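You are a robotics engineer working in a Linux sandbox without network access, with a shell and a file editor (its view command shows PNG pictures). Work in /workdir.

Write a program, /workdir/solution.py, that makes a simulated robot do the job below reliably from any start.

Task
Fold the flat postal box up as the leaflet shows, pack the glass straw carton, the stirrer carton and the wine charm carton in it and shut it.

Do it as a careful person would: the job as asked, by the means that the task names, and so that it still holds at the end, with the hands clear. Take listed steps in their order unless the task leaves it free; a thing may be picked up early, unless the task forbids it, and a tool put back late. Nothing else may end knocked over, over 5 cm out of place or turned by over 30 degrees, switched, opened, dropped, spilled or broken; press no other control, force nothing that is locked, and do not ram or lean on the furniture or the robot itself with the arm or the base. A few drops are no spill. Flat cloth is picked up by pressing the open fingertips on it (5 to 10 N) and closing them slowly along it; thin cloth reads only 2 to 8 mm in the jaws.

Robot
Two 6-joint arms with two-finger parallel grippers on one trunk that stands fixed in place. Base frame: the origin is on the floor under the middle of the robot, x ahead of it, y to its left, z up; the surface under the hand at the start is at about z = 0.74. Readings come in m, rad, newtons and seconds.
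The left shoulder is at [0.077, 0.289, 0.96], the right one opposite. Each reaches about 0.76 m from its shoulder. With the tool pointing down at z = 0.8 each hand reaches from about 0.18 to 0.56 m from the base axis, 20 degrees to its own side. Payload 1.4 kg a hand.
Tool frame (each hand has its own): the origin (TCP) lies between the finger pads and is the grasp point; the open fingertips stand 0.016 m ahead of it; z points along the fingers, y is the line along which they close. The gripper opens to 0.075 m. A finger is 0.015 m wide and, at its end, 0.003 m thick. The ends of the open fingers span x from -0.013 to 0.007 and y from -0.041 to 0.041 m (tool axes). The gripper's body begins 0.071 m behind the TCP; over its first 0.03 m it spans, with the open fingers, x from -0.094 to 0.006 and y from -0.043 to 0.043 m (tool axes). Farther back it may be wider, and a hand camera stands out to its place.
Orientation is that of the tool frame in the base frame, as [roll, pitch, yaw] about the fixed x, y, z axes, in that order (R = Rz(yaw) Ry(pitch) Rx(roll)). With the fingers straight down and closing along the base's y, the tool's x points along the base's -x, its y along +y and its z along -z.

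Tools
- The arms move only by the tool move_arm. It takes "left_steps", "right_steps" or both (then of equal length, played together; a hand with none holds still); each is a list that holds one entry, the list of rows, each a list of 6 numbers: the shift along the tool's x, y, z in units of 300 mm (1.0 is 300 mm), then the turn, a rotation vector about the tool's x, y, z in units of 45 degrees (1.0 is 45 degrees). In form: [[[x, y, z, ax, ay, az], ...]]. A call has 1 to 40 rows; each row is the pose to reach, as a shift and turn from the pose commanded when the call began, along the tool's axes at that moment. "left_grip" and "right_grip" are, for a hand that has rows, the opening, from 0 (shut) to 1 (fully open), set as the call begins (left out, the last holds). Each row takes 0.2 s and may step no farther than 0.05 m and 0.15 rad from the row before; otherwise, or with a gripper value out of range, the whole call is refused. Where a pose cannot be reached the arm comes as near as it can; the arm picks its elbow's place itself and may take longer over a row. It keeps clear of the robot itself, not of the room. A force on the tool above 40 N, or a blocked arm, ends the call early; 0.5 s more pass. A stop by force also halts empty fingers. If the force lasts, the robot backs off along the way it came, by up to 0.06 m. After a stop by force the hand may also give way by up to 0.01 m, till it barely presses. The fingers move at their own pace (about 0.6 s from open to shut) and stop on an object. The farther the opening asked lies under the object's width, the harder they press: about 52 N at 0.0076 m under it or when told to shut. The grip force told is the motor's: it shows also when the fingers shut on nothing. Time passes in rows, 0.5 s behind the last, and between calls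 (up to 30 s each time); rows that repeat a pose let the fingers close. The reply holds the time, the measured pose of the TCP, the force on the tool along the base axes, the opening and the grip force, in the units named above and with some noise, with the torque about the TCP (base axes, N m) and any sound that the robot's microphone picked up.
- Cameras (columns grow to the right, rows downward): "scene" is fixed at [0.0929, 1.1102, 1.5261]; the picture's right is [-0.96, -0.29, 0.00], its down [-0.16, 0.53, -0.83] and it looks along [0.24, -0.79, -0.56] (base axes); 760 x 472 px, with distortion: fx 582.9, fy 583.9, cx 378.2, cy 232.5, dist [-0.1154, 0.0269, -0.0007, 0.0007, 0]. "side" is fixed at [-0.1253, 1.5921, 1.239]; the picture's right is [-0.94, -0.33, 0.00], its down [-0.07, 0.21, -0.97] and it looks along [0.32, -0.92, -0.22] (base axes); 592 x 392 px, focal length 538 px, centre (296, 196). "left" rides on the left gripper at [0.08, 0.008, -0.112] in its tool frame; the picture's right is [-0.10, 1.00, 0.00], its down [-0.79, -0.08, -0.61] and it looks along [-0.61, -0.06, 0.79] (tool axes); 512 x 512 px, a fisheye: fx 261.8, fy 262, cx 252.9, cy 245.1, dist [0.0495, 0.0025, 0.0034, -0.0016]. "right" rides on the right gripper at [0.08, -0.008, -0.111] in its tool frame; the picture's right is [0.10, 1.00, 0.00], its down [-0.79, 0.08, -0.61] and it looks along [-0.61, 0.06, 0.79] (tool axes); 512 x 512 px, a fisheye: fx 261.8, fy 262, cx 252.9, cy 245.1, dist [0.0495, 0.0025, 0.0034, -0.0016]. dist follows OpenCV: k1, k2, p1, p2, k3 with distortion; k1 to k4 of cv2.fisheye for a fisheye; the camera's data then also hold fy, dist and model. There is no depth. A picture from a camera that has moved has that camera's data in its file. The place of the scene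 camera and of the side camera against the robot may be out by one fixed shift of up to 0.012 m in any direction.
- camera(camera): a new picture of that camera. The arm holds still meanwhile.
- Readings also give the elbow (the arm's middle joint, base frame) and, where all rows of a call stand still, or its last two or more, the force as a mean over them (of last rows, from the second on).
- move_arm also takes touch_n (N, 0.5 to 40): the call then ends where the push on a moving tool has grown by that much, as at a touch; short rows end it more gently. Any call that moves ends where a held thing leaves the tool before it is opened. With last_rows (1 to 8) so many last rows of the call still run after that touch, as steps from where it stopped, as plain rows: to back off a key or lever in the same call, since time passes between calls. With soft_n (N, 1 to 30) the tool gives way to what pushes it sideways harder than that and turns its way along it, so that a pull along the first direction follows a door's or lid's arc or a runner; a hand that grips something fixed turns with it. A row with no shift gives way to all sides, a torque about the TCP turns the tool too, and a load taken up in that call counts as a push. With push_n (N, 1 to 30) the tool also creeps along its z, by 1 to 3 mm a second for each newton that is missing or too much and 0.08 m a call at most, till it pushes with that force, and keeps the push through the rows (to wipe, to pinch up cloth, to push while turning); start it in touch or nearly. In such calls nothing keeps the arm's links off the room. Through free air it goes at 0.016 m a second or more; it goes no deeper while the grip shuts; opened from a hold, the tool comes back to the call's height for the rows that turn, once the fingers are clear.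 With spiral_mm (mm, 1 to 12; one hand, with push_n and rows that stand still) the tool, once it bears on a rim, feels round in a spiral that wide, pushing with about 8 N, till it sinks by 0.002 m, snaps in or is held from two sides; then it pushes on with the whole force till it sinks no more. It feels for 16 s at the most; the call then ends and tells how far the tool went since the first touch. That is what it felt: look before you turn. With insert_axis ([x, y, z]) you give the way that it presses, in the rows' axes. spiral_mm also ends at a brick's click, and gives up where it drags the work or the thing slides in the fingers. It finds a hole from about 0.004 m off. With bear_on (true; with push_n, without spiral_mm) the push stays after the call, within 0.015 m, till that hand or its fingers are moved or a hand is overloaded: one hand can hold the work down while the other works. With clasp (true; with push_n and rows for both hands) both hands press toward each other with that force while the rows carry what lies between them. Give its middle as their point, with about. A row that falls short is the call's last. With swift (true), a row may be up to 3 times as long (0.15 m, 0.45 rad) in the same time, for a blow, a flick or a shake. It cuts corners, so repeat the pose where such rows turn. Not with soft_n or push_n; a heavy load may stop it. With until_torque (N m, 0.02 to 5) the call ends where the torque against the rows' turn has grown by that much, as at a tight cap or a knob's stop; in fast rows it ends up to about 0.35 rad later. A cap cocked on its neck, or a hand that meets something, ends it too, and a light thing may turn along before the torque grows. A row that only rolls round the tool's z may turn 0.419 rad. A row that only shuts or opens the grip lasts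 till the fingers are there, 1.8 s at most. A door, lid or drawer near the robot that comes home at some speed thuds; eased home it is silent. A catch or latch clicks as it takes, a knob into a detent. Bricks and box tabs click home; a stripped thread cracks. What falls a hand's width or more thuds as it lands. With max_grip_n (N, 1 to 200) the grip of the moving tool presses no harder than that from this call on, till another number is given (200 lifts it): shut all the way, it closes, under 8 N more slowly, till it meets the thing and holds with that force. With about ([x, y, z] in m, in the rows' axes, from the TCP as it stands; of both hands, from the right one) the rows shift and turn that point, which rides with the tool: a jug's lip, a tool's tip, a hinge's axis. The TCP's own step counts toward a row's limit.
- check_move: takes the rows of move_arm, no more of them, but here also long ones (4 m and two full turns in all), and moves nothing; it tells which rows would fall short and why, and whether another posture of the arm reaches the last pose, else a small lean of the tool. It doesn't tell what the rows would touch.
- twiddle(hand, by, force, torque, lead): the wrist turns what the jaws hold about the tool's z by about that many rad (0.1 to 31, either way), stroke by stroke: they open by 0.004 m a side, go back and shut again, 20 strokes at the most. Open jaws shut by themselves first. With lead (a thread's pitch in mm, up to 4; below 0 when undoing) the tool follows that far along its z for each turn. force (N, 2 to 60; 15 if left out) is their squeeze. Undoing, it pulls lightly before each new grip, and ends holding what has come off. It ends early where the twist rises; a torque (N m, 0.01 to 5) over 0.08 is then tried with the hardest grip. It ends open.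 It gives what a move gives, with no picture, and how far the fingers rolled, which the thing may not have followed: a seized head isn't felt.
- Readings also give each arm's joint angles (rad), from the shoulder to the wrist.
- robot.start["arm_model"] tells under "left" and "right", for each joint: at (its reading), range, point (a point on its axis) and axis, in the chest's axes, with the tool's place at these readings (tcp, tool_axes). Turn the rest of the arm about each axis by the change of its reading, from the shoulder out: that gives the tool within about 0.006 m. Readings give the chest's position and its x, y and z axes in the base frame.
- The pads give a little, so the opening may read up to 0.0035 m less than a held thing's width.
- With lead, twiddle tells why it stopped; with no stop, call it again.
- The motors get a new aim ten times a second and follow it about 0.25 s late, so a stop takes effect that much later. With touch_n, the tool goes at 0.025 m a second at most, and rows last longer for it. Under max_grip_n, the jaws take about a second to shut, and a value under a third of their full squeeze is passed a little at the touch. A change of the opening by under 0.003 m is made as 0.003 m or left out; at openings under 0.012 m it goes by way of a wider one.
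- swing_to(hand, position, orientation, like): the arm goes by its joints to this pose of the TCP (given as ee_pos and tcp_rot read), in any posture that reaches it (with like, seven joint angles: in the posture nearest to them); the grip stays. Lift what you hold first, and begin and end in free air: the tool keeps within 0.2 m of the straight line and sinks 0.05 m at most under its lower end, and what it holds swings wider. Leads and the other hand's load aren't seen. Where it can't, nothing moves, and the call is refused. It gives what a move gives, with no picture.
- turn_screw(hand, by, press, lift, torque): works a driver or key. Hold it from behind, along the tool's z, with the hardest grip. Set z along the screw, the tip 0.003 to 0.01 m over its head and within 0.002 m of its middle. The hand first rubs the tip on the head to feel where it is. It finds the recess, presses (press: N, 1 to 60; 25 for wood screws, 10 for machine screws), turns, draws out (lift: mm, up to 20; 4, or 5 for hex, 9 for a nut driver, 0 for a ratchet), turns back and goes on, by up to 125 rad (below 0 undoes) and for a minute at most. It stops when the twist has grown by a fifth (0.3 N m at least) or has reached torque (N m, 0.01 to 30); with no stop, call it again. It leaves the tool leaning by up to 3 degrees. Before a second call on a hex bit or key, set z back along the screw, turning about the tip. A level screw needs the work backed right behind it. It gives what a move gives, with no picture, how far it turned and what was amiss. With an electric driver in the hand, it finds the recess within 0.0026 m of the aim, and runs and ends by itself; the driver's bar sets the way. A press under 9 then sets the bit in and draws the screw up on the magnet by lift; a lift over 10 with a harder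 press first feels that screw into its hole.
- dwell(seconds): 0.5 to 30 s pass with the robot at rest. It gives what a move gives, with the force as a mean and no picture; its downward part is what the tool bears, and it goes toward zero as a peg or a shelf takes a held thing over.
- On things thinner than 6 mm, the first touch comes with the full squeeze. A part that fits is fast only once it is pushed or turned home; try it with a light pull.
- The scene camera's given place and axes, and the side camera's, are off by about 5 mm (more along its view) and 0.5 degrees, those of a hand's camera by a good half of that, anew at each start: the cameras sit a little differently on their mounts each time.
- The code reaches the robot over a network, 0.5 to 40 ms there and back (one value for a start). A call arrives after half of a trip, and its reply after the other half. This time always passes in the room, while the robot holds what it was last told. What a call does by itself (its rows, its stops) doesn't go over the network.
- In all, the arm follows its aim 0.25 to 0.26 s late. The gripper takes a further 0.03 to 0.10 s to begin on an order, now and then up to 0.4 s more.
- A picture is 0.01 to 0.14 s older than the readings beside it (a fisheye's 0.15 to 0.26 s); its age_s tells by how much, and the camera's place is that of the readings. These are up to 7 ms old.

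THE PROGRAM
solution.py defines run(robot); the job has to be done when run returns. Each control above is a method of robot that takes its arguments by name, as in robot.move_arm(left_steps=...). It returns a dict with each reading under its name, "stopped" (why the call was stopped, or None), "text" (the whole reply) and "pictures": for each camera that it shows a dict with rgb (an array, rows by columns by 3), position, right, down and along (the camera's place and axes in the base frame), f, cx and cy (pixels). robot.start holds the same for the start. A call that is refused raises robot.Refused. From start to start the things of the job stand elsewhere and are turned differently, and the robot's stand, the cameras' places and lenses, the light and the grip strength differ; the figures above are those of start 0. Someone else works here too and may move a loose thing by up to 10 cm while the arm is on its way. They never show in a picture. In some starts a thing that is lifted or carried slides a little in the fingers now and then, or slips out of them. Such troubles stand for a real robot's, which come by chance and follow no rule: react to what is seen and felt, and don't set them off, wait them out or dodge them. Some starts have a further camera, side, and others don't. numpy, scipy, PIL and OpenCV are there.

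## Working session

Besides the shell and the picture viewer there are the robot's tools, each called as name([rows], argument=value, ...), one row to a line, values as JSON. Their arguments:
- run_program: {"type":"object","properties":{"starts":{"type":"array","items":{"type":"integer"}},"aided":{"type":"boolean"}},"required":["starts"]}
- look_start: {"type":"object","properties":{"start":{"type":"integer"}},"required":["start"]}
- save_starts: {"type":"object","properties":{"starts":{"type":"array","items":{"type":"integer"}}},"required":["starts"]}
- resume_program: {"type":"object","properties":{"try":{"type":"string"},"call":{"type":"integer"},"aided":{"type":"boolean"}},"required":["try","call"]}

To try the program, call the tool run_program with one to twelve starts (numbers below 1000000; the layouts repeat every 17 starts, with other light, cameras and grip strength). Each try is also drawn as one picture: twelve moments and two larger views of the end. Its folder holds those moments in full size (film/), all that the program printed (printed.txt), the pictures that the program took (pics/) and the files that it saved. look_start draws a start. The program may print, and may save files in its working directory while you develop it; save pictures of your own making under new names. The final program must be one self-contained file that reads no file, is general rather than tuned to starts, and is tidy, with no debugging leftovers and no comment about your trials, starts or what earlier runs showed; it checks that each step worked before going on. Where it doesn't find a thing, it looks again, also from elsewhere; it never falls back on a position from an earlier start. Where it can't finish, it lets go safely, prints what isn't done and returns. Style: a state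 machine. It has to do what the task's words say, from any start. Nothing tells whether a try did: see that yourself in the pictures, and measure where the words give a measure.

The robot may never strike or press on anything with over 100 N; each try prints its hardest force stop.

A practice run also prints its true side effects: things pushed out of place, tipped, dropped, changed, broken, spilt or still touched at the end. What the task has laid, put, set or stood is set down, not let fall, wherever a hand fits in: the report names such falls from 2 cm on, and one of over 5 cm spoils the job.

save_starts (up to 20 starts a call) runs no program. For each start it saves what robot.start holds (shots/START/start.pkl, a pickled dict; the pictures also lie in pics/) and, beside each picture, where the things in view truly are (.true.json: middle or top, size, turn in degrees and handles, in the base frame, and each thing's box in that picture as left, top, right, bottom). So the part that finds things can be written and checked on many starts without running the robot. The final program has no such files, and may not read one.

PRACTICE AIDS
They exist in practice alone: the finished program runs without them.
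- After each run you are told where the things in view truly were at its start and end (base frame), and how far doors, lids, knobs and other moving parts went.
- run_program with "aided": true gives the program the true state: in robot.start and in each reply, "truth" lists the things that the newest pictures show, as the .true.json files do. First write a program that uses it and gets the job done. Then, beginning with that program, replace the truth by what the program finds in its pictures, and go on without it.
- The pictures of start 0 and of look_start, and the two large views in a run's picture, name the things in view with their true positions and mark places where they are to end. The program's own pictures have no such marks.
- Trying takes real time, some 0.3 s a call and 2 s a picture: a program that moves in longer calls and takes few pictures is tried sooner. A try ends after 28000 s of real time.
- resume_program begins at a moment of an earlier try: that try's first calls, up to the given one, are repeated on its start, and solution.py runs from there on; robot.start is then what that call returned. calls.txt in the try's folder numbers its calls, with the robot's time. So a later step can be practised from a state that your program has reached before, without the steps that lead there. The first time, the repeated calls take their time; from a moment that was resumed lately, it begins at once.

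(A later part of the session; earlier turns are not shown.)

```bash
cd /workdir/src; cat g_steps.py
```

```text
# ======================================================================== the steps

# With the box at these places (x, y, heading), both arms reach its sides, its body, or its lid while that lies flat.
SIDES_HOME, BODY_HOME, LID_HOME = np.array([[0.41, 0.15, 30], [0.41, 0.17, 82], [0.52, 0.135, 160]])
RIM = 0.056


def _finger_skin():
    """Points on the shut fingers, from their tip."""
    points = []
    for z in np.r_[np.linspace(0.0145, -0.005, 20), np.linspace(-0.007, -0.055, 21)]:
        thickness = np.interp(-z, [-0.015, 0, 0.02, 0.04, 0.057], [0.003, 0.0048, 0.01, 0.017, 0.024])
        points += product((0.0065, np.interp(-z, [-0.015, 0.04], [-0.005, -0.05])), (thickness, -thickness), [z])
    return np.array(points) - TIP


FINGER_SKIN = _finger_skin()

# The middle of the free edge by which a panel is folded, its width, and how far aside a hand may take it.
FreeEdge = namedtuple('FreeEdge', 'spot width aside')
FREE_EDGES = {'side_l': FreeEdge((0, 0.1548), 0.0533, 0.05), 'side_r': FreeEdge((0, -0.1548), 0.0533, 0.05),
              'wing_l': FreeEdge((0.218, 0.142), 0.045, 0.018), 'wing_r': FreeEdge((0.218, -0.142), 0.045, 0.018)}


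def home_for(name):
    return SIDES_HOME if name in SIDES else LID_HOME


def rest_after(fold):
    """The angle to which card springs back from a fold that was held for some seconds."""
    return 0.64 * max(fold - 11, 0)


def edge_height(name, angles):
    return apply(panel_pose(name, angles), [*FREE_EDGES[name].spot, 0])[2]


def lean(toward, tilt, roll):
    """Fingers down, then pointing by `tilt` toward an azimuth; `roll` turns the jaws."""
    return about(UP, toward) @ about(Y, -tilt) @ about(UP, roll) @ DOWN


def slope(tilt, side, roll):
    """Fingers down, then pointing by `side` to the left and by `tilt` toward the lid."""
    return about(Y, -tilt) @ about(X, side) @ about(UP, roll) @ DOWN


def lowest_corner(axes):
    """The x of the fingertip's corner that meets a level face first."""
    return 0.001 if abs(axes[2, 0]) < 0.05 else -0.005 if axes[2, 0] > 0 else 0.007


def lying(angles):
    return [name for name, matrix in zip(PANELS, panel_poses(angles)) if matrix[2, 2] > 0.99]


def upright_stops(way, opening, height, angles):
    yield Stop('hover', way.shifted(UP * height), opening, angles)
    yield Stop('near', way.shifted(UP * height / 2), opening, angles)
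    yield Stop('work', way, opening, angles)


# ---- a hand that holds the box down

def hold_stops(way, opening, later, angles):
    yield Stop('above', way.shifted(UP * 0.06), opening, angles)
    yield Stop('hold', way, opening, angles)
    yield Stop('alone', way.shifted(), opening, {**angles, **later})


def floor_holds(spots, force, later, angles):
    """Options to press the shut fingers on flat card, at spots that are given with their merit."""
    leans = [(0, 0, roll) for roll in range(0, 360, 60)] + list(product(range(0, 360, 45), (18, 35), range(0, 360, 90)))
    touch = lying(angles)
    return [Option(merit - tilt / 200, touch,
                   partial(hold_stops, Way([*spot, 0.001], lean(toward, tilt, roll), -UP * force), 0, later))
            for spot, merit in spots for toward, tilt, roll in leans]


def rim_holds(force, later, places=(-0.06, 0, 0.06), azimuths=(-90, -45, 0, 45, 90), tilts=(20, 35, 48)):
    """Options to press the shut fingers on the top of the front wall."""
    return [Option(-tilt / 200 - abs(y) * 3, FRONT_WALL + EARS[:2],
                   partial(hold_stops, Way([-0.0732, y, RIM], lean(toward, tilt, roll), -UP * force), 0, later))
            for y, toward, tilt, roll in product(places, azimuths, tilts, range(0, 360, 45))]


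# ---- raising a flat panel by its edge, between the open jaws of one hand

class JawLift(namedtuple('JawLift', 'name along flip side')):
    """One fingertip presses the blank inside of the crease; the other one grips the panel's edge and rises."""

    def way(self, inside, roll, opening, press=0, lift=0, pull=0):
        crease, outward, _, axis = hinge(self.name, {})
        crease = crease + axis * (([*FREE_EDGES[self.name].spot, 0] - crease) @ axis + self.along)
        across = outward * np.cos(np.radians(roll)) + UP * np.sin(np.radians(roll))
        up = cross(axis, across)
        fingers = about(across, self.side) @ -up
        axes = frame(fingers, cross(across * self.flip, fingers))
        at = np.array([lowest_corner(axes), -self.flip * opening / 2, TIP[2]])
        force = up * lift - UP * press - outward * pull
        return Way(crease - outward * inside + UP * CARD / 2, axes, force, at, cross(across * opening, up * lift))

    def rows(self, inside, rest):
        """The panel's angle, the hand's roll, the opening and the outer finger's lift, as the hand rolls."""
        width, first = FREE_EDGES[self.name].width, np.radians(-2.4)
        height = width * np.sin(np.radians(rest) - first) - inside * np.sin(first)
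        for roll in first + np.radians([0, 2, 4.5, 7, 10, 13.5, 17, 21]):
            slant = np.arcsin(min((height + inside * np.sin(roll)) / width, 0.94))
            angle = np.degrees(roll + slant)
            opening = width * np.cos(slant) + inside * np.cos(roll) + CARD / 2 * np.sin(slant)
            lift = 0.19 / width * min((angle - rest) / 13, 1) * np.cos(slant)
            yield angle, np.degrees(roll), opening, lift * (1 if rest < 2 else np.interp(slant, [0.1, 0.5], [0.7, 0]))

    def inside(self, opening, rest):
        return opening - FREE_EDGES[self.name].width * np.cos(np.radians(rest))

    def stops(self, angles):
        inside = self.inside(0.069, angles[self.name])
        yield Stop('hover', self.way(inside, -2.4, WIDE).shifted(UP * 0.06), WIDE, angles)
        yield Stop('work', self.way(inside, -2.4, WIDE, 24), WIDE, angles)
        yield Stop('work', self.way(inside, 20, 0.06, 24), 0.06, {**angles, self.name: 50})


def edge_lifting(name, angles):
    touch, aside = with_children(name) + lying(angles), FREE_EDGES[name].aside * 0.6
    lifts = [JawLift(name, *rest) for rest in product((0, -aside, aside), (1, -1), (0, -12, 12, -25, 25))]
    options = [Option(-abs(lift.side) / 100 - abs(lift.along) * 6, touch, lift.stops, lift) for lift in lifts]
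    return Step(Choices(options, angles, presses=True), home=home_for(name))


# ---- pushing a panel round with the shut fingers

def against(name, angles, spot, axes, force):
    """The shut fingers touch the outer face of a panel, with their tip behind that spot of the blank."""
    matrix, number, skin = panel_pose(name, angles), NUMBER[name], FINGER_SKIN @ axes.T
    local = skin @ matrix[:3, :3] + [*spot, 0]
    over = ((local >= PANEL_LOW[number]) & (local <= PANEL_HIGH[number]))[:, :2].all(1)
    tip = apply(matrix, [*spot, -local[over, 2].max()])
    tip[2] = max(tip[2], -skin[:, 2].min())
    return Way(tip, axes, matrix[:3, 2] * force)


def behind(name, angles, spot, axes, force, depth=0.014):
    """The shut fingers touch a rising panel from outside, with their tip `depth` below that spot of its edge."""
    _, outward, normal, _ = hinge(name, angles)
    away, skin = hinge(name, {}).outward, FINGER_SKIN @ axes.T
    if outward @ away < 0:
        return against(name, angles, spot - away[:2] * depth, axes, force)
    edge = apply(panel_pose(name, angles), [*spot, 0])
    height = max(edge[2] - depth, 0) - skin[:, 2].min()
    below = edge[2] - height - skin[:, 2]
    offsets = np.where(below >= 0, -below * (outward @ away) / max(outward[2], 0.05) - skin @ away, -1)
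    contact = skin[offsets.argmax()]
    inward = 0 if name == 'lid' else np.interp(outward[2], [0.35, 0.8], [5, 0])
    return Way(edge + away * offsets.max() + UP * (height - edge[2]) + contact, axes,
               normal * force - outward * inward, TIP + contact @ axes)


def push_stops(name, spot, axes, stages, angles):
    """Get behind a panel's free edge and push it through the stages: (phase, angles, force)."""
    rest, away = sum(angles[key] for key in stages[0][1]), hinge(name, {}).outward
    first = behind(name, angles, spot, axes, 0)
    under = (apply(panel_pose(name, angles), [*spot, 0]) - apply(first.tool, TIP)) @ away
    back = away * (under + 0.014) if rest < 90 else -hinge(name, angles).normal * 0.015
    yield Stop('hover', first.shifted(back + UP * 0.05), 0, angles)
    yield Stop('near', first.shifted(back), 0, angles)
    yield Stop('work', first.pushing(first.force * 0.8), 0, angles)
    for phase, stage, force in stages:
        more, state = sum(stage.values()) - rest, {**angles, **stage}
        if more > 5:
            yield Stop(phase, behind(name, state, spot, axes, force * min(more / 14, 1)), 0, state)


def pushing_leans(inward, gap):
    """Axes, with their merit, in which the fingertips get under an edge that stands `gap` above the table."""
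    gap = np.clip(gap, 0.008, 0.016)
    for turn, tilt, roll in product((0, -30, 30, -60, 60), (8, 20, 32, 42), range(0, 360, 45)):
        axes = lean(azimuth(inward) + turn, tilt, roll)
        skin = FINGER_SKIN @ axes.T
        height, reach = skin[:, 2] - skin[:, 2].min(), skin @ inward
        bite = reach[height < gap - 0.005].max() - reach[(height > gap - 0.001) & (height < gap + 0.008)].max()
        if bite > 0.0005:
            yield axes, min(bite, 0.004) * 100 - abs(turn) / 250 - 0.4


def sweeping(name, angles):
    """Fold a side or a wing far over, so that it springs back to a right angle."""
    edge, (_, outward, _, axis) = FREE_EDGES[name], hinge(name, {})
    rising = (20, 30, 42, 55, 68, 82, 96, 110, 124, 136)
    if name in SIDES:
        stages = [('work', {name: angle}, 3.8) for angle in rising] + [('bear', {name: 143}, 11), ('bear', {name: 149}, 20)]
        spots = [((x, outward[1] * y), 3 * y - 1.5 * abs(x)) for x in (-0.11, -0.05, 0, 0.05, 0.11) for y in (-0.04, -0.01, 0.02)]
    else:
        stages = [('work', {name: angle}, 4.5) for angle in rising + (148, 158, 166)]
        spots = [((0.218 + x, -outward[1] * y), -3 * y) for x in (-0.06, -0.03, 0, 0.03) for y in (0, 0.02, 0.045)]
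    options = [Option(merit - 0.1 * abs(k), with_children(name) + ['lid'],
                      partial(push_stops, name, edge.spot + axis[:2] * edge.aside * k, axes, stages))
               for axes, merit in pushing_leans(-outward, edge_height(name, angles)) for k in (0, -1, 1)]
    holds = floor_holds(spots, 16, stages[-1][1], angles)
    return Step(Choices(options, angles), Choices(holds, angles, presses=True), home_for(name))


# ---- rolling the front wall over the ears

# The front wall's angle as it rises, and by how much its top and the inner wall give meanwhile.
FRONT_RISE = [(12, 4, 3), (22, 8, 7), (32, 10, 9), (44, 10, 9), (56, 9, 8), (68, 8, 7), (80, 8, 7), (90, 12, 10)]
# The inner fingertip's place from the front crease, the tool's tilt, the opening, the angles of the
# wall's top and of the inner wall, and the push of the outer finger on the front wall.
FRONT_ROLL = [(0.024, 0.091, 22, 0.066, 28, 12, 0), (0.036, 0.08, 22, 0.066, 47, 12, 0),
              (0.043, 0.068, 22, 0.066, 66, 12, 0), (0.046, 0.056, 22, 0.06, 80, 14, 0),
              (0.0455, 0.046, 17, 0.051, 86, 22, 3), (0.0435, 0.035, 11, 0.047, 88, 36, 7),
              (0.041, 0.023, 5, 0.043, 90, 46, 9), (0.0385, 0.012, 0, 0.04, 90, 52, 9)]


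def roll_stops(y, side, roll, angles):
    def given(name, give):
        return max(angles[name] + give / 2, give)

    stages = [('work', {'front': front, 'top': given('top', top), 'inner': given('inner', inner)}, 3.2)
              for front, top, inner in FRONT_RISE]
    forward = Y * np.sign(slope(26, side, roll)[0, 1])
    for phase, way, _, state in push_stops('inner', np.array([-0.188, y]), slope(26, side, roll), stages, angles):
        opening = np.interp(sum(state[name] for name in FRONT_WALL), [41, 83], [0, 0.066])
        yield Stop(phase, Way(way.point, way.axes, way.force, way.at + forward * opening / 2), opening, state)
    for x, z, tilt, opening, top, inner, push in FRONT_ROLL:
        if top + inner < min(angles['top'] + angles['inner'] + 10, 130):
            continue
        axes, state = slope(tilt, side, roll), {**angles, 'front': 90, 'top': top, 'inner': inner}
        force, torque = hinge('inner', state).normal * 6.5 + X * push, cross(-axes @ forward * opening, X * push)
        way = Way(PANELS['front'].crease + [x, y, z], axes, force, TIP + forward * opening / 2, torque)
        yield Stop('roll', way, opening, state)


def rolling(angles):
    """Push the front wall up with the shut fingers, then roll the inner wall over it between the opened jaws."""
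    touch = FRONT_WALL + EARS[:2] + ('floor',)
    options = [Option(-abs(y) * 6 - abs(side) / 100, touch, partial(roll_stops, y, side, roll))
               for y, side, roll in product((0, -0.025, 0.025), (0, -15, 15, -30, 30), (90, -90))]
    spots = [((x, y), 0.1 - 3 * abs(y) - 3 * x) for x in (0.03, 0.055) for y in (-0.05, -0.025, 0, 0.025, 0.05)]
    holds = floor_holds(spots, 15, {'front': 90, 'top': 45, 'inner': 45}, angles)
    return Step(Choices(options, angles), Choices(holds, angles, presses=True), BODY_HOME)


def clamping(angles):
    """Come down astride the front wall once it is rolled."""
    options = [Option(-abs(y) * 6 - abs(side) / 100, FRONT_WALL + EARS[:2] + ('floor',),
                      partial(upright_stops, Way([-0.073, y, 0.008], slope(0, side, roll)), 0.036, 0.085))
               for y, side, roll in product((0, -0.025, 0.025), (0, -15, 15, -30, 30), (90, -90))]
    return Step(Choices(options, angles), home=BODY_HOME)


def seating(angles):
    """Press the top of the front wall, so that the inner wall's tabs go home in their slots."""
    presses = rim_holds(18, {}, (0, -0.03, 0.03), range(0, 360, 45), (4, 12, 22))
    return Step(Choices(presses, angles, presses=True), home=BODY_HOME)


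# ---- turning a panel that is held by its faces

def pinch(name, angles, spot, slant, flip):
    """The jaws hold a spot of a panel; the fingers point at its crease, turned by `slant` in its plane."""
    _, outward, normal, _ = hinge(name, angles)
    fingers = about(normal, slant) @ -outward
    point = apply(panel_pose(name, angles), [*spot, CARD / 2])
    return Way(point, frame(fingers, cross(normal * flip, fingers)), at=NOTHING)


def pinch_stops(first, turning, last, opening, angles):
    """Take a panel at `first`, turn it through the pairs (way, angles) and let it go at the pair `last`."""
    yield Stop('hover', first.withdrawn(0.045), opening, angles)
    yield Stop('near', first, opening, angles)
    for way, state in turning:
        yield Stop('work', way, CARD, state)
    yield Stop('ease', last[0], 0.024, last[1])
    yield Stop('leave', last[0].withdrawn(0.042), 0.024, last[1])


def bend_stops(name, spot, slant, flip, lag, fold, rest, along, angles):
    """Bend a panel to the angle `fold` and let it go at `rest`; the jaws meet it turned ahead by `lag`."""
    def held(angle, force=NOTHING):
        state = {**angles, **along, name: angle}
        return pinch(name, state, spot, slant, flip).pushing(force), state

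    start, opening = angles[name] + lag, 0.04 if name == 'flap' else 0.032
    first = Way(pinch(name, angles, spot, slant, flip).point, held(start)[0].axes, at=NOTHING)
    first = first.shifted(UP * max(0.002 - gripper_balls(first.tool, opening)[:, 2].min(), 0))
    turning = [held(angle, -UP * (0 if name == 'flap' else 2)) for angle in np.linspace(start, fold, 8)]
    return pinch_stops(first, turning, held(rest), opening, angles)


def ear_grip(name, reach, height, slant, flip):
    """The spot, slant and flip for a pinch that takes an ear from above."""
    along, across = hinge(name, {}).outward[0], hinge(PANELS[name].parent, {}).outward[1]
    return (along * (0.0732 + reach), across * (0.1015 + height)), along * across * (90 + slant), flip


def ear_bending(name, angles):
    """Take an ear from above and turn it about its upright crease, in two goes where the wrist cannot turn so far."""
    side, options = PANELS[name].parent, []
    folds = (161, 115) if angles[name] < 40 else (161,)
    for reach, slant, flip, lag, fold in product((0.044, 0.05), (0, -15, 15, -28, 28, -40, 40), (1, -1), (0, 18), folds):
        grip = ear_grip(name, reach, 0.0475, slant, flip)
        fingers = apply(pinch(name, {side: 90, name: fold}, *grip).tool, FINGER_SKIN + TIP)
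        if np.abs(fingers[fingers[:, 2] < RIM, 1]).max() < 0.0965:
            options.append(Option((fold - 161) / 80 - abs(slant) / 100 - (reach - 0.044) * 10 - lag / 100, (name, side),
                                  partial(bend_stops, name, *grip, lag, fold, rest_after(fold), {side: 90.5})))
    spots = [((x, y), -abs(x) - abs(y)) for x in (-0.165, -0.105, -0.05, 0, 0.05, 0.105, 0.17) for y in (-0.065, 0, 0.065)
             if ('inner' if x < -0.08 else 'lid' if x > 0.08 else 'floor') in lying(angles)]
    holds = floor_holds(spots, 12, {name: 130}, angles)
    return Step(Choices(options, angles), Choices(holds, angles, presses=True), BODY_HOME)


def tip_stops(ear, grip, tilt, angles):
    def held(floor, front, force):
        state = {**angles, 'floor': floor, 'front': front}
        return pinch(ear, state, *grip).pushing(-UP * force), state

    turning = [held(angle, max(angle, angles['front']), min(angle / 4, 4)) for angle in np.linspace(0, tilt, 6)]
    return pinch_stops(turning[0][0], turning, held(0, rest_after(tilt), 0), 0.032, angles)


def front_tipping(angles):
    """Take the box by a front ear and tip it forward, so that the table bends the front wall up."""
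    options = [Option((tilt - 38) / 20 - abs(slant) / 100, (ear, PANELS[ear].parent),
                      partial(tip_stops, ear, ear_grip(ear, 0.036, 0.041, slant, flip), tilt))
               for ear, slant, flip, tilt in product(EARS[:2], (0, -15, 15, -28, 28), (1, -1), (38, 32))]
    return Step(Choices(options, angles), home=BODY_HOME)


def flap_bending(angles):
    options = [Option(-abs(slant) / 200 - lag / 60 - abs(y) * 2, ['flap'],
                      partial(bend_stops, 'flap', (0.305, y), slant, flip, lag, 137, rest_after(137), {}))
               for y, slant, flip, lag in product((0, -0.045, 0.045), (0, -20, 20, -40, 40), (1, -1), (0, 15, 30))]
    return Step(Choices(options, angles), Choices(rim_holds(10, {}), angles, presses=True), BODY_HOME)


def raise_stops(wing, flip, first_slant, last_slant, top, angles):
    across = hinge(wing, {}).outward[1]

    def held(back, lid, slant, push):
        state = {**angles, 'back': back, 'lid': lid}
        _, outward, normal, _ = hinge('back', state)
        way = pinch(wing, state, (0.196, across * 0.128), across * slant, flip)
        return way if push is None else way.pushing(normal * push + outward * 1.5), state

    turning = [held(angles['back'] + (top - angles['back']) * share, max(angles['lid'] * (1 - share), min(50 * share, 7)),
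                    first_slant + (last_slant - first_slant) * share, min(20 * share, 3)) for share in np.linspace(0, 1, 8)]
    last = held(top * 0.62, 0, (first_slant + last_slant) / 2, None)
    return pinch_stops(turning[0][0].shifted(), turning, last, 0.03, angles)


def back_raising(angles):
    """Take the lid loosely by a wing and stand the back wall up."""
    options = [Option((top - 86) / 30 - abs(first - last) / 100, WINGS, partial(raise_stops, wing, flip, first, last, top))
               for wing, flip, top, first, last in product(WINGS, (1, -1), (86, 76), (0, -25), (-10, -25, -40, -55))]
    spots = [((x, y), -3 * abs(y)) for x in (-0.03, 0) for y in (-0.05, 0, 0.05)]
    holds = floor_holds(spots, 12, {'back': 86, 'lid': 7}, angles)
    return Step(Choices(options, angles), Choices(holds, angles, presses=True), BODY_HOME)


# ---- sliding the box, packing it and shutting it

def handle_grips(names, angles):
    """The choices for taking the box by one of these sides; one that is still low is bent up in the jaws."""
    options = []
    for name, k, slant, flip, lag in product(names, (0, -1, 1), (0, -22, 22, -40, 40), (1, -1), (0, 15, 25, 35, 45)):
        edge, (_, outward, _, axis), fold = FREE_EDGES[name], hinge(name, {}), angles[name] + lag
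        spot = edge.spot + (axis * edge.aside * 0.7 * k - outward * (0.017 if angles[name] > 45 else 0.009))[:2]
        if lag == 0 or fold < 70:
            stops = partial(bend_stops, name, spot, slant, flip, lag, fold, max(rest_after(fold), angles[name]), {})
            options.append(Option(-abs(slant) / 100 - lag / 60 - abs(k) / 8, [name, 'floor'], stops, name))
    return Choices(options, angles)


def carton_grips(carton):
    """Ways to hold a carton across its width, in its own frame, each with its merit."""
    length = carton.size[0]
    for x, tilt, roll in product((0, -0.2 * length, 0.2 * length), (0, -12, 12, -24, 24, -34, 34), (0, 180)):
        axes = slope(tilt, 0, roll)
        yield Way([x, 0, 0.003], axes, at=np.array([lowest_corner(axes), 0, TIP[2]])), -abs(tilt) / 100 - abs(x) * 15


def picking(carton, scene):
    """The choices for taking a carton where it lies, with the jaws as wide as its neighbours allow."""
    options, others = [], scene.others(carton)
    for way, merit in carton_grips(carton):
        for opening in np.minimum(carton.size[1] + np.array([0.024, 0.014, 0.007]), WIDE):
            balls = gripper_balls(way.within(carton.pose).tool, opening)
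            if all((other.gaps(balls) - GRIPPER[:, 3]).min() > 0.003 for other in others):
                stops = partial(upright_stops, way.within(inverse(scene.box) @ carton.pose), opening, 0.08)
                options.append(Option(merit + 20 * (opening - carton.size[1]), (THINGS, 'floor'), stops, (way, opening)))
                break
    return Choices(options, scene.angles) if options else None


def placing(hand, carton, grips, height, angles):
    berths = [pose([*carton.slot, height], about(UP, turn)) for turn in (0, 180)]
    options = [Option(merit, ['floor'], partial(upright_stops, grip[0].within(berth), carton.size[1] + 0.004, 0.08), grip)
               for (grip, merit), berth in product(grips, berths)]
    return Step(Choices(options, angles), home=BODY_HOME, hands=[hand])


SHUTTING = ([('work', {'back': back, 'lid': lid}, 2)
             for back, lid in ((44, 5), (55, 7), (66, 9), (78, 11), (87, 15), (88, 26), (88, 36), (88, 44))]
            + [('tuck', {'back': 88, 'lid': 50 + 6 * k}, 2 + 0.8 * k) for k in range(6)]
            + [('alone', {'back': 89, 'lid': 85}, 6), ('alone', {'back': 90, 'lid': 89}, 6)])


def shutting(angles):
    """One hand pushes the lid over; the fingers of the other stand on the front wall and lead the flap in."""
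    options = [Option(merit - abs(y) * 2, ('lid', 'flap'), partial(push_stops, 'lid', np.array([0.262, y]), axes, SHUTTING))
               for axes, merit in pushing_leans(-X, 0.016) for y in (0, -0.03, 0.03)]
    guides = []
    for y, side, roll in product((0, -0.03, 0.03), (0, -15, 15), (90, 270)):
        axes = slope(21, side, roll)
        way = Way([-0.0738, y, 0.0555], axes, -UP * 14, np.array([lowest_corner(axes), -np.sign(axes[0, 1]) * 0.0055, TIP[2]]))
        guides.append(Option(-abs(side) / 100 - abs(y) * 2, FRONT_WALL + EARS[:2] + ('flap',),
                             partial(hold_stops, way, 0.005, {'back': 88, 'lid': 65, 'flap': 105})))
    return Step(Choices(options, angles), Choices(guides, angles, presses=True), BODY_HOME, in_line=12)
```

```bash
cd /workdir/src; cat h_job.py
```

```text
# ======================================================================== the job

UNDONE = {'survey': 'the blank was not found', 'fold_sides': 'the sides are not folded up',
          'fold_ears': 'the ears are not folded in', 'fold_front': 'the front wall is not rolled over the ears',
          'latch_front': 'its tabs are not home', 'fold_wings': "the lid's wings are not folded",
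          'fold_back': 'the back wall is not raised', 'fold_flap': "the lid's flap is not folded",
          'pack': 'the cartons are not all packed', 'shut': 'the lid is not shut', 'finish': 'the hands are not clear'}
LIFTED = 17.5       # from this angle on, a fingertip gets under the edge of a side or a wing


class Job:
    """The state machine. Each state checks what is seen, does one step if need be, and names the next state."""

    def __init__(self, robot):
        self.scene = Scene(robot.start)
        self.hands = Hands(robot, self.scene)
        self.eyes = Eyes(self.hands, self.scene)
        self.tracker, self.tries, self.troubles = self.scene.tracker, Counter(), Counter()
        self.stage, self.last_step, self.handled = self.survey, None, ()

    @property
    def angles(self):
        return self.scene.angles

    # ---- the states

    def survey(self):
        self.eyes.survey()
        return self.fold_sides

    def fold_sides(self):
        waiting = [name for name in SIDES if self.angles[name] < 84]
        if not waiting:
            return self.fold_ears
        name = max(waiting, key=self.ease) if len(waiting) > 1 else waiting[0]
        step = self.lift_edge if self.too_low(name) else self.sweep
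        step(name)
        return self.fold_sides

    def fold_ears(self):
        for name in EARS:
            if self.angles[name] < 88:
                self.bend(name, partial(ear_bending, name))
                return self.fold_ears
        return self.fold_front

    def fold_front(self):
        if self.angles['front'] > 80 and self.angles['top'] + self.angles['inner'] > 165:
            return self.latch_front
        if self.angles['front'] < 9:
            self.bend('front', front_tipping)
        else:
            self.roll_front()
        return self.fold_front

    def latch_front(self):
        if self.last_step != 'seating the front wall':
            self.seat_front()
        elif self.hands.heard.count('click') >= 2:
            return self.fold_wings
        else:
            self.clamp_front()
        return self.fold_front

    def fold_wings(self):
        for name in WINGS:
            if self.angles[name] < 90:
                step = self.lift_edge if self.too_low(name) else self.sweep
                step(name)
                return self.fold_wings
        return self.fold_back

    def fold_back(self):
        if self.angles['back'] > 25:
            return self.fold_flap
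        self.raise_back()
        return self.fold_back

    def fold_flap(self):
        if self.angles['flap'] > 75:
            return self.pack
        self.bend('flap', flap_bending)
        return self.fold_flap

    def pack(self):
        for carton in self.scene.cartons:
            if carton.berth is None:
                self.pack_carton(carton)
                return self.pack
        return self.shut

    def shut(self):
        if self.angles['back'] + self.angles['lid'] > 173:
            return self.finish
        self.shut_lid()
        return self.shut

    def finish(self):
        for hand in SIDE:
            self.hands.park(hand)

    def recover(self):
        """Let go, get clear and see anew what the last step has done."""
        self.get_clear()
        if self.stage != self.survey:
            self.tracker.expect({name: self.angles[name] + self.angles['inner'] * (name == 'top') for name in self.handled})
            if self.tracker.lost:
                self.eyes.find_box()
            self.eyes.inspect()
        self.handled = ()
        return self.stage

    def give_up(self):
        undone = list(UNDONE)[list(UNDONE).index(self.stage.__name__):]
        with suppress(Trouble):
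            self.get_clear()
            self.finish()
            undone.remove('finish')
        if undone:
            print('Not done:', '; '.join(UNDONE[name] for name in undone) + '.')

    def run(self):
        state = self.survey
        while state:
            if state.__name__ in UNDONE:
                self.stage = state
            try:
                state = state()
            except Trouble as trouble:
                print(f'In state {state.__name__}: {trouble}.')
                self.troubles[self.stage.__name__] += 1
                hopeless = isinstance(trouble, Hopeless) or self.troubles[self.stage.__name__] > 10
                state = self.give_up if hopeless else self.recover

    # ---- what all steps share

    def count(self, what, most):
        self.tries[what] += 1
        if self.tries[what] > most:
            raise Hopeless(f'{what} did not work')

    def too_low(self, name):
        """Whether a panel's edge has to be lifted further before a finger gets under it."""
        if self.last_step == f'folding {name}':
            return self.angles[name] < LIFTED + 9
        return self.angles[name] < LIFTED - 0.8 * max(self.tries[f'lifting {name}'] - 3, 0)

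    def begin(self, what, most, make_step, handled):
        """Plan a step and take up its stances; returns the plan, the working hand and its path."""
        self.count(what, most)
        plan = self.prepare(make_step)
        hand, path = self.engage(plan)
        self.last_step, self.handled = what, handled
        return plan, hand, path

    def get_clear(self):
        """Set down what is carried, let go of the card and draw the hands back from it."""
        scene, hands = self.scene, self.hands
        for hand, arm in scene.arms.items():
            if scene.carried and arm.grip == 0 and arm.opening > 0.01:
                self.put_back(hand)
            if (panel_gaps(gripper_balls(arm.tool, arm.opening), scene.panels).min() < 0.03 or arm.point[2] < TABLE + 0.05):
                way = way_of(arm.tool)
                hands.move({hand: [way.shifted(UP * 0.002)]})
                if arm.opening > arm.grip + 0.001 or arm.opening > 0.03:
                    hands.grip(hand, min(arm.opening + 0.022, WIDE))
                hands.move({hand: [way.withdrawn(0.03), way.withdrawn(0.04).shifted(UP * 0.05)]}, step=0.015)
        if scene.carried:
            scene.carried.carton.pose, scene.carried = None, None

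    def prepare(self, make_step):
        """Plan a step; slide the box to a better place first if it cannot be done well where the box lies."""
        for slides_left in (3, 2, 1, 0):
            step = make_step(self.angles)
            plan = step.plan(self.scene.box, self.scene.room)
            worth = plan.score - 4 * effort(step.home, place_of(self.scene.box)) if plan else -np.inf
            grips = worth < 0.7 and slides_left and self.handles()
            places = better_place(step, self.scene, worth + 0.4) if grips else None
            slide = None if places is None else best_slide(grips, places, self.scene)
            if not slide:
                break
            self.slide(*slide)
        if not plan:
            raise Trouble('the arms do not reach the box')
        return plan

    def hover(self, stance):
        """Go to the first stop of a stance and look from there; returns its path for what was seen."""
        first = next(iter(stance.path(self.scene).values()))[0]
        self.hands.travel(stance.hand, first.way, first.opening)
        self.eyes.confirm(stance.hand)
        return stance.path(self.scene)

    def engage(self, plan):
        """Set the holding hand on the box, if there is one, and bring the working one over its work."""
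        if plan.holder:
            self.hands.park(plan.worker.hand)
            self.hands.press(plan.holder.hand, self.hover(plan.holder)['hold'][0].way)
        else:
            self.hands.park(OTHER[plan.worker.hand])
        return plan.worker.hand, self.hover(plan.worker)

    def release(self, plan, expected):
        """Take the holding hand off, and see to what angles the panels have sprung back."""
        if plan.holder:
            self.hands.lift(plan.holder.hand)
        self.review(expected)

    def review(self, expected):
        self.handled = ()
        self.tracker.expect(expected)
        self.eyes.inspect()

    def take(self, hand, path, force=200):
        self.hands.move({hand: ways_of(path['near'])}, step=0.012)
        self.hands.grip(hand, 0, force)
        if not 0.0008 < self.hands[hand].opening < 0.005:
            raise Trouble('the jaws missed the card')

    def let_go(self, hand, path):
        self.hands.move({hand: ways_of(path['ease'])}, step=0.012)
        self.hands.grip(hand, path['ease'][0].opening)
        self.hands.move({hand: ways_of(path['leave'])}, step=0.015)

    # ---- the steps

    def handles(self):
        """The grips by which the box can be slid from where it lies, or None."""
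        names = [name for name in SIDES if self.angles[name] > LIFTED - 3]
        grips = names and handle_grips(names, self.angles)
        return grips if grips and grips.best(self.scene.box, self.scene.room) > -np.inf else None

    def ease(self, name):
        """How well a side can be lifted where the blank lies, and then be folded or serve as a handle."""
        box, room, lifted = self.scene.box, self.scene.room, {**self.angles, name: max(self.angles[name], 20)}
        plans = edge_lifting(name, self.angles).plan(box, room), sweeping(name, lifted).plan(box, room)
        lift, sweep = (plan.score if plan else -9 for plan in plans)
        return lift + max(sweep, handle_grips([name], lifted).best(box, room)) + min(self.angles[name], 20) / 5

    def slide(self, stance, places):
        self.count('sliding the box', 30)
        hand, path = self.engage(Plan(0, stance, None))
        self.take(hand, path)
        name, grip = stance.option.detail, path['work'][-1].way.shifted().within(inverse(self.scene.box))
        ways, self.handled = [grip.within(box) for box in on_table(places)], [name]
        try:
            self.hands.move({hand: [way.shifted(UP * 0.003) for way in ways] + ways[-1:]}, step=0.015, turn=0.08)
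        finally:
            self.tracker.put(place_of(self.hands[hand].tool @ inverse(grip.tool)))
        self.let_go(hand, stance.path(self.scene))
        self.review({name: path['leave'][0].angles[name]})

    def lift_edge(self, name):
        plan, hand, _ = self.begin(f'lifting {name}', 14, partial(edge_lifting, name), [name])
        hands, lift, rest = self.hands, plan.worker.option.detail, max(self.angles[name], 0)

        def way(*arguments, **more):
            return lift.way(inside, *arguments, **more).within(self.scene.box)

        inside = lift.inside(0.069, rest)
        above = [way(-2.4, WIDE).shifted(UP * height) for height in (0.012, 0.005, 0.001)]
        hands.move({hand: above + [way(-2.4, WIDE, 2, -1), way(-2.4, WIDE, 14, -2)]})
        hands.grip(hand, 0, 5)
        if hands[hand].opening > 0.05:
            inside = lift.inside(hands[hand].opening, rest)
            for count, (angle, roll, opening, up) in enumerate(lift.rows(inside, rest)):
                pull = np.interp(angle, [25, 50], [6, 1.8])
                hands.move({hand: [way(roll, opening, 24 * plan.worker.share, up, pull)]}, {hand: 0},
                           max_grip_n=11 + 0.4 * (count % 2))
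                if hands[hand].opening < opening - 0.012:
                    hands.grip(hand, 0.9 * WIDE)
                    break
            else:
                hands.wait(3)
        else:
            angle, roll = rest, -2.4
        hands.move({hand: [way(roll, WIDE, 3)]}, {hand: WIDE}, max_grip_n=200)
        hands.move({hand: [way(roll, WIDE), way(roll / 2, WIDE).shifted(UP * 0.06)]})
        self.release(plan, {name: max(rest_after(angle), rest)})

    def sweep(self, name):
        plan, hand, path = self.begin(f'folding {name}', 5, partial(sweeping, name), with_children(name))
        hands, expected = self.hands, {part: self.angles[part] for part in with_children(name)}
        hands.move({hand: ways_of(path['near'], path['work'][:1])}, step=0.008)
        if not hands.push_round(hand, path['work'], name):
            hands.lift(hand)
        else:
            if path['bear']:
                self.bear_down(hand, name, ways_of(path['bear']))
            else:
                hands.wait(6)
            back = [stop.way.shifted() for stop in path['work'][-2::-1] if stop.angles[name] > 90 - 10 * (name in WINGS)]
            hands.move({hand: back + [back[-1].shifted(UP * 0.06)]})
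            expected = {**dict.fromkeys(expected, -37), name: 91 if name in SIDES else 99}
        self.release(plan, expected)

    def bear_down(self, hand, name, ways):
        """Keep a side folded over for a while, with the force that keeps the fingertip on the last way."""
        crease, outward, _, _ = hinge(name, {})

        def angle(point):
            lever = apply(inverse(self.scene.box), point) - crease
            return azimuth([lever @ outward, lever[2]]) % 360

        share, end = 0.9, self.hands.time + 11
        self.hands.move({hand: ways[:1]}, step=0.008)
        while self.hands.time < end:
            self.hands.move({hand: [ways[-1].pushing(ways[-1].force * share)]})
            share = np.clip(share + 0.04 * (angle(ways[-1].point) + 3 - angle(self.hands[hand].point)), 0.3, 1.25)

    def bend(self, name, make_step):
        plan, hand, path = self.begin(f'bending {name}', 6, make_step, [name])
        self.take(hand, path)
        self.hands.move({hand: ways_of(path['work'])}, step=0.012, turn=0.08)
        self.hands.wait(8)
        self.let_go(hand, path)
        self.release(plan, {name: path['leave'][0].angles[name]})

    def roll_front(self):
        plan, hand, path = self.begin('rolling the front wall', 4, rolling, ['front', 'top'])
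        hands = self.hands
        for stop in path['near'] + path['work']:
            hands.move({hand: [stop.way]}, {hand: stop.opening}, step=0.008)
        hands.follow(hand, path['roll'], lambda stop: (0 if stop.way.torque.any() else 0.025, 0.008, 0.025), 0.005)
        last, box = path['roll'][-1].way.within(inverse(self.scene.box)), self.scene.box

        def astride(opening):
            at = TIP - Y * np.sign(last.axes[0, 1]) * opening / 2
            return Way([-0.0781, last.point[1], 0.007], last.axes, -UP * 3, at).within(box)

        hands.move({hand: [astride(0.04)]}, step=0.005)
        hands.lift(plan.holder.hand, 0.03)
        for opening in (0.03, 0.02, 0.012):
            hands.move({hand: [astride(opening)]}, {hand: opening}, step=0.005)
        self.tracker.put(place_of(box) + box[:3, 0] * 0.005)
        self.squeeze_front(hand)

    def clamp_front(self):
        _, hand, path = self.begin('clamping the front wall', 5, clamping, ['front', 'top'])
        self.hands.move({hand: ways_of(path['near'], path['work'])}, step=0.012)
        self.squeeze_front(hand)

    def squeeze_front(self, hand):
        """Squeeze the inner wall's tabs over their slots, then stroke the wall down in a light grip till they click."""
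        hands, arm = self.hands, self.hands[hand]
        hands.heard = ''
        for _ in range(4):
            hands.grip(hand, 0, 32)
            all_layers = 0.006 < arm.opening < 0.013
            hands.grip(hand, 0.0135)
            way = Way([*arm.point[:2], TABLE + 0.013], arm.way.axes, at=arm.way.at)
            hands.move({hand: [way]})
            hands.grip(hand, 0, 12)
            hands.move({hand: [way.pushing(-UP * 18)]})
            hands.move({hand: [way.shifted(arm.point - way.point)]})
            if hands.heard.count('click') >= 2 or not all_layers:
                break
        hands.grip(hand, 0.05)
        hands.lift(hand, 0.085)
        self.see_front(all_layers)

    def seat_front(self):
        _, hand, path = self.begin('seating the front wall', 8, seating, ['front'])
        self.hands.press(hand, path['hold'][0].way)
        self.hands.wait(2)
        self.hands.lift(hand)
        self.see_front(True)

    def see_front(self, rolled):
        """See how the front wall stands; `rolled` tells that the inner wall should be hanging behind it."""
        if rolled:
            self.tracker.assume({'top': 86, 'inner': 94, 'ear_lf': 90, 'ear_rf': 90}, 1)
            self.review({'front': 90})
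        if not rolled or self.angles['front'] < 80:
            self.review({'front': 50, 'top': 90, 'ear_lf': 95, 'ear_rf': 95})

    def raise_back(self):
        plan, hand, path = self.begin('raising the back wall', 5, back_raising, ['back', 'lid'])
        self.take(hand, path, 12)
        if self.hands.push_round(hand, path['work'], 'back', step=0.015, keep=0.8, most=4):
            self.hands.wait(6)
        self.let_go(hand, path)
        self.release(plan, {'back': 33, 'lid': -1})

    def carton_grips(self, carton):
        """The hand that takes a carton best, and its grips with their merits."""
        choices, best = picking(carton, self.scene), (-np.inf, None, [])
        for hand in SIDE if choices else ():
            fits = choices.fits(hand, self.scene.box, self.scene.room, 30)
            scores = rating(fits.merits, fits.rooms) - 1.5
            if scores.max(initial=-np.inf) > best[0]:
                best = scores.max(), hand, [(choices.options[n].detail, score) for n, score in zip(fits.numbers, scores)]
        return best[1:]

    def pack_carton(self, carton):
        """Take a carton to its slot. One that has fallen into the box stays there if it cannot be taken."""
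        scene, hands, what = self.scene, self.hands, f'packing the {carton.name}'
        self.count(what, 8)
        if carton.pose is None:
            self.eyes.find_carton(carton)
        hand, grips = self.carton_grips(carton)
        if scene.in_box(carton) and (not grips or self.tries[what] > 4):
            carton.berth = inverse(scene.box) @ carton.pose
            return
        if not grips:
            carton.pose = None
            raise Trouble(f'no hand reaches the {carton.name}')
        plan = self.prepare(partial(placing, hand, carton, grips, scene.bed(carton)))
        grip, opening = plan.worker.option.detail
        self.pick(hand, carton, grip, opening)
        hands.travel(hand, plan.worker.path(scene)['hover'][0].way)
        scene.see_grip(self.eyes.confirm(hand))
        self.set_down(hand, plan.worker.path(scene)['work'][0].way.tool @ inverse(grip.tool))
        carton.berth = inverse(scene.box) @ carton.pose
        self.eyes.check_packed()

    def pick(self, hand, carton, grip, opening):
        hands = self.hands
        hands.park(OTHER[hand])
        hands.travel(hand, grip.within(carton.pose).shifted(UP * 0.08), opening)
        self.eyes.confirm_carton(hand, carton)
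        way = grip.within(carton.pose)
        hands.move({hand: [way.shifted(UP * 0.03), way.shifted(UP * 0.012)]})
        hands.move({hand: [way]}, step=0.004)
        hands.grip(hand, 0, 20)
        if abs(hands[hand].opening - carton.size[1]) > 0.005:
            raise Trouble(f'the jaws missed the {carton.name}')
        self.scene.pick_up(carton, grip)
        hands.move({hand: [way.shifted(UP * 0.01), way.shifted(UP * 0.08)]}, step=0.015)

    def set_down(self, hand, goal):
        """Lower the carried carton to that pose till it rests, and let it go."""
        (carton, grip, _), hands = self.scene.carried, self.hands
        way = grip.within(goal)
        hands.move({hand: [way.shifted(UP * height) for height in (0.08, 0.04, 0.008)]}, step=0.012)
        hands.move({hand: [way, way.pushing(-UP * 3)]}, step=0.004)
        if hands[hand].point[2] > way.point[2] + 0.012:
            raise Trouble(f'the {carton.name} has caught on something')
        carton.pose, self.scene.carried = goal, None
        hands.grip(hand, carton.size[1] + 0.005)
        hands.move({hand: [way.shifted(UP * 0.03), way.shifted(UP * 0.08)]}, step=0.012)

    def put_back(self, hand):
        carton, grip, _ = self.scene.carried
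        self.hands.move({hand: [way_of(self.hands[hand].tool).shifted(UP * 0.04)]})
        self.hands.travel(hand, grip.within(carton.pose).shifted(UP * 0.08))
        self.set_down(hand, carton.pose)
        self.scene.note_cartons()

    def shut_lid(self):
        for hand in SIDE:
            self.hands.grip(hand, max(self.hands[hand].grip, 0.022))
        plan, hand, path = self.begin('shutting the lid', 4, shutting, ['back', 'lid', 'flap'])
        hands, guide = self.hands, plan.holder.hand
        hands.move({hand: ways_of(path['near'], path['work'][:1])}, step=0.008)
        hands.follow(hand, path['work'][1:], lambda stop: (0.012, 0.01, 0.012), 0.01)
        hands.follow(hand, path['tuck'], lambda stop: (0.012, 0.01, 0.025))
        way, away = hands[guide].way, -self.scene.box[:3, 0]
        shifts = NOTHING, UP * 0.004, UP * 0.01 + away * 0.02, UP * 0.04 + away * 0.06
        hands.move({guide: [way.shifted(shift) for shift in shifts]}, step=0.01)
        hands.follow(hand, path['alone'], lambda stop: (0.012, 0.01, 0.025))
        hands.move({hand: [path['alone'][-1].way.pushing(-UP * 9)]})
        hands.wait(5)
        hands.lift(hand, 0.1)
        self.review({'back': 88, 'lid': 93, 'flap': 87})


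def run(robot):
    Job(robot).run()
```

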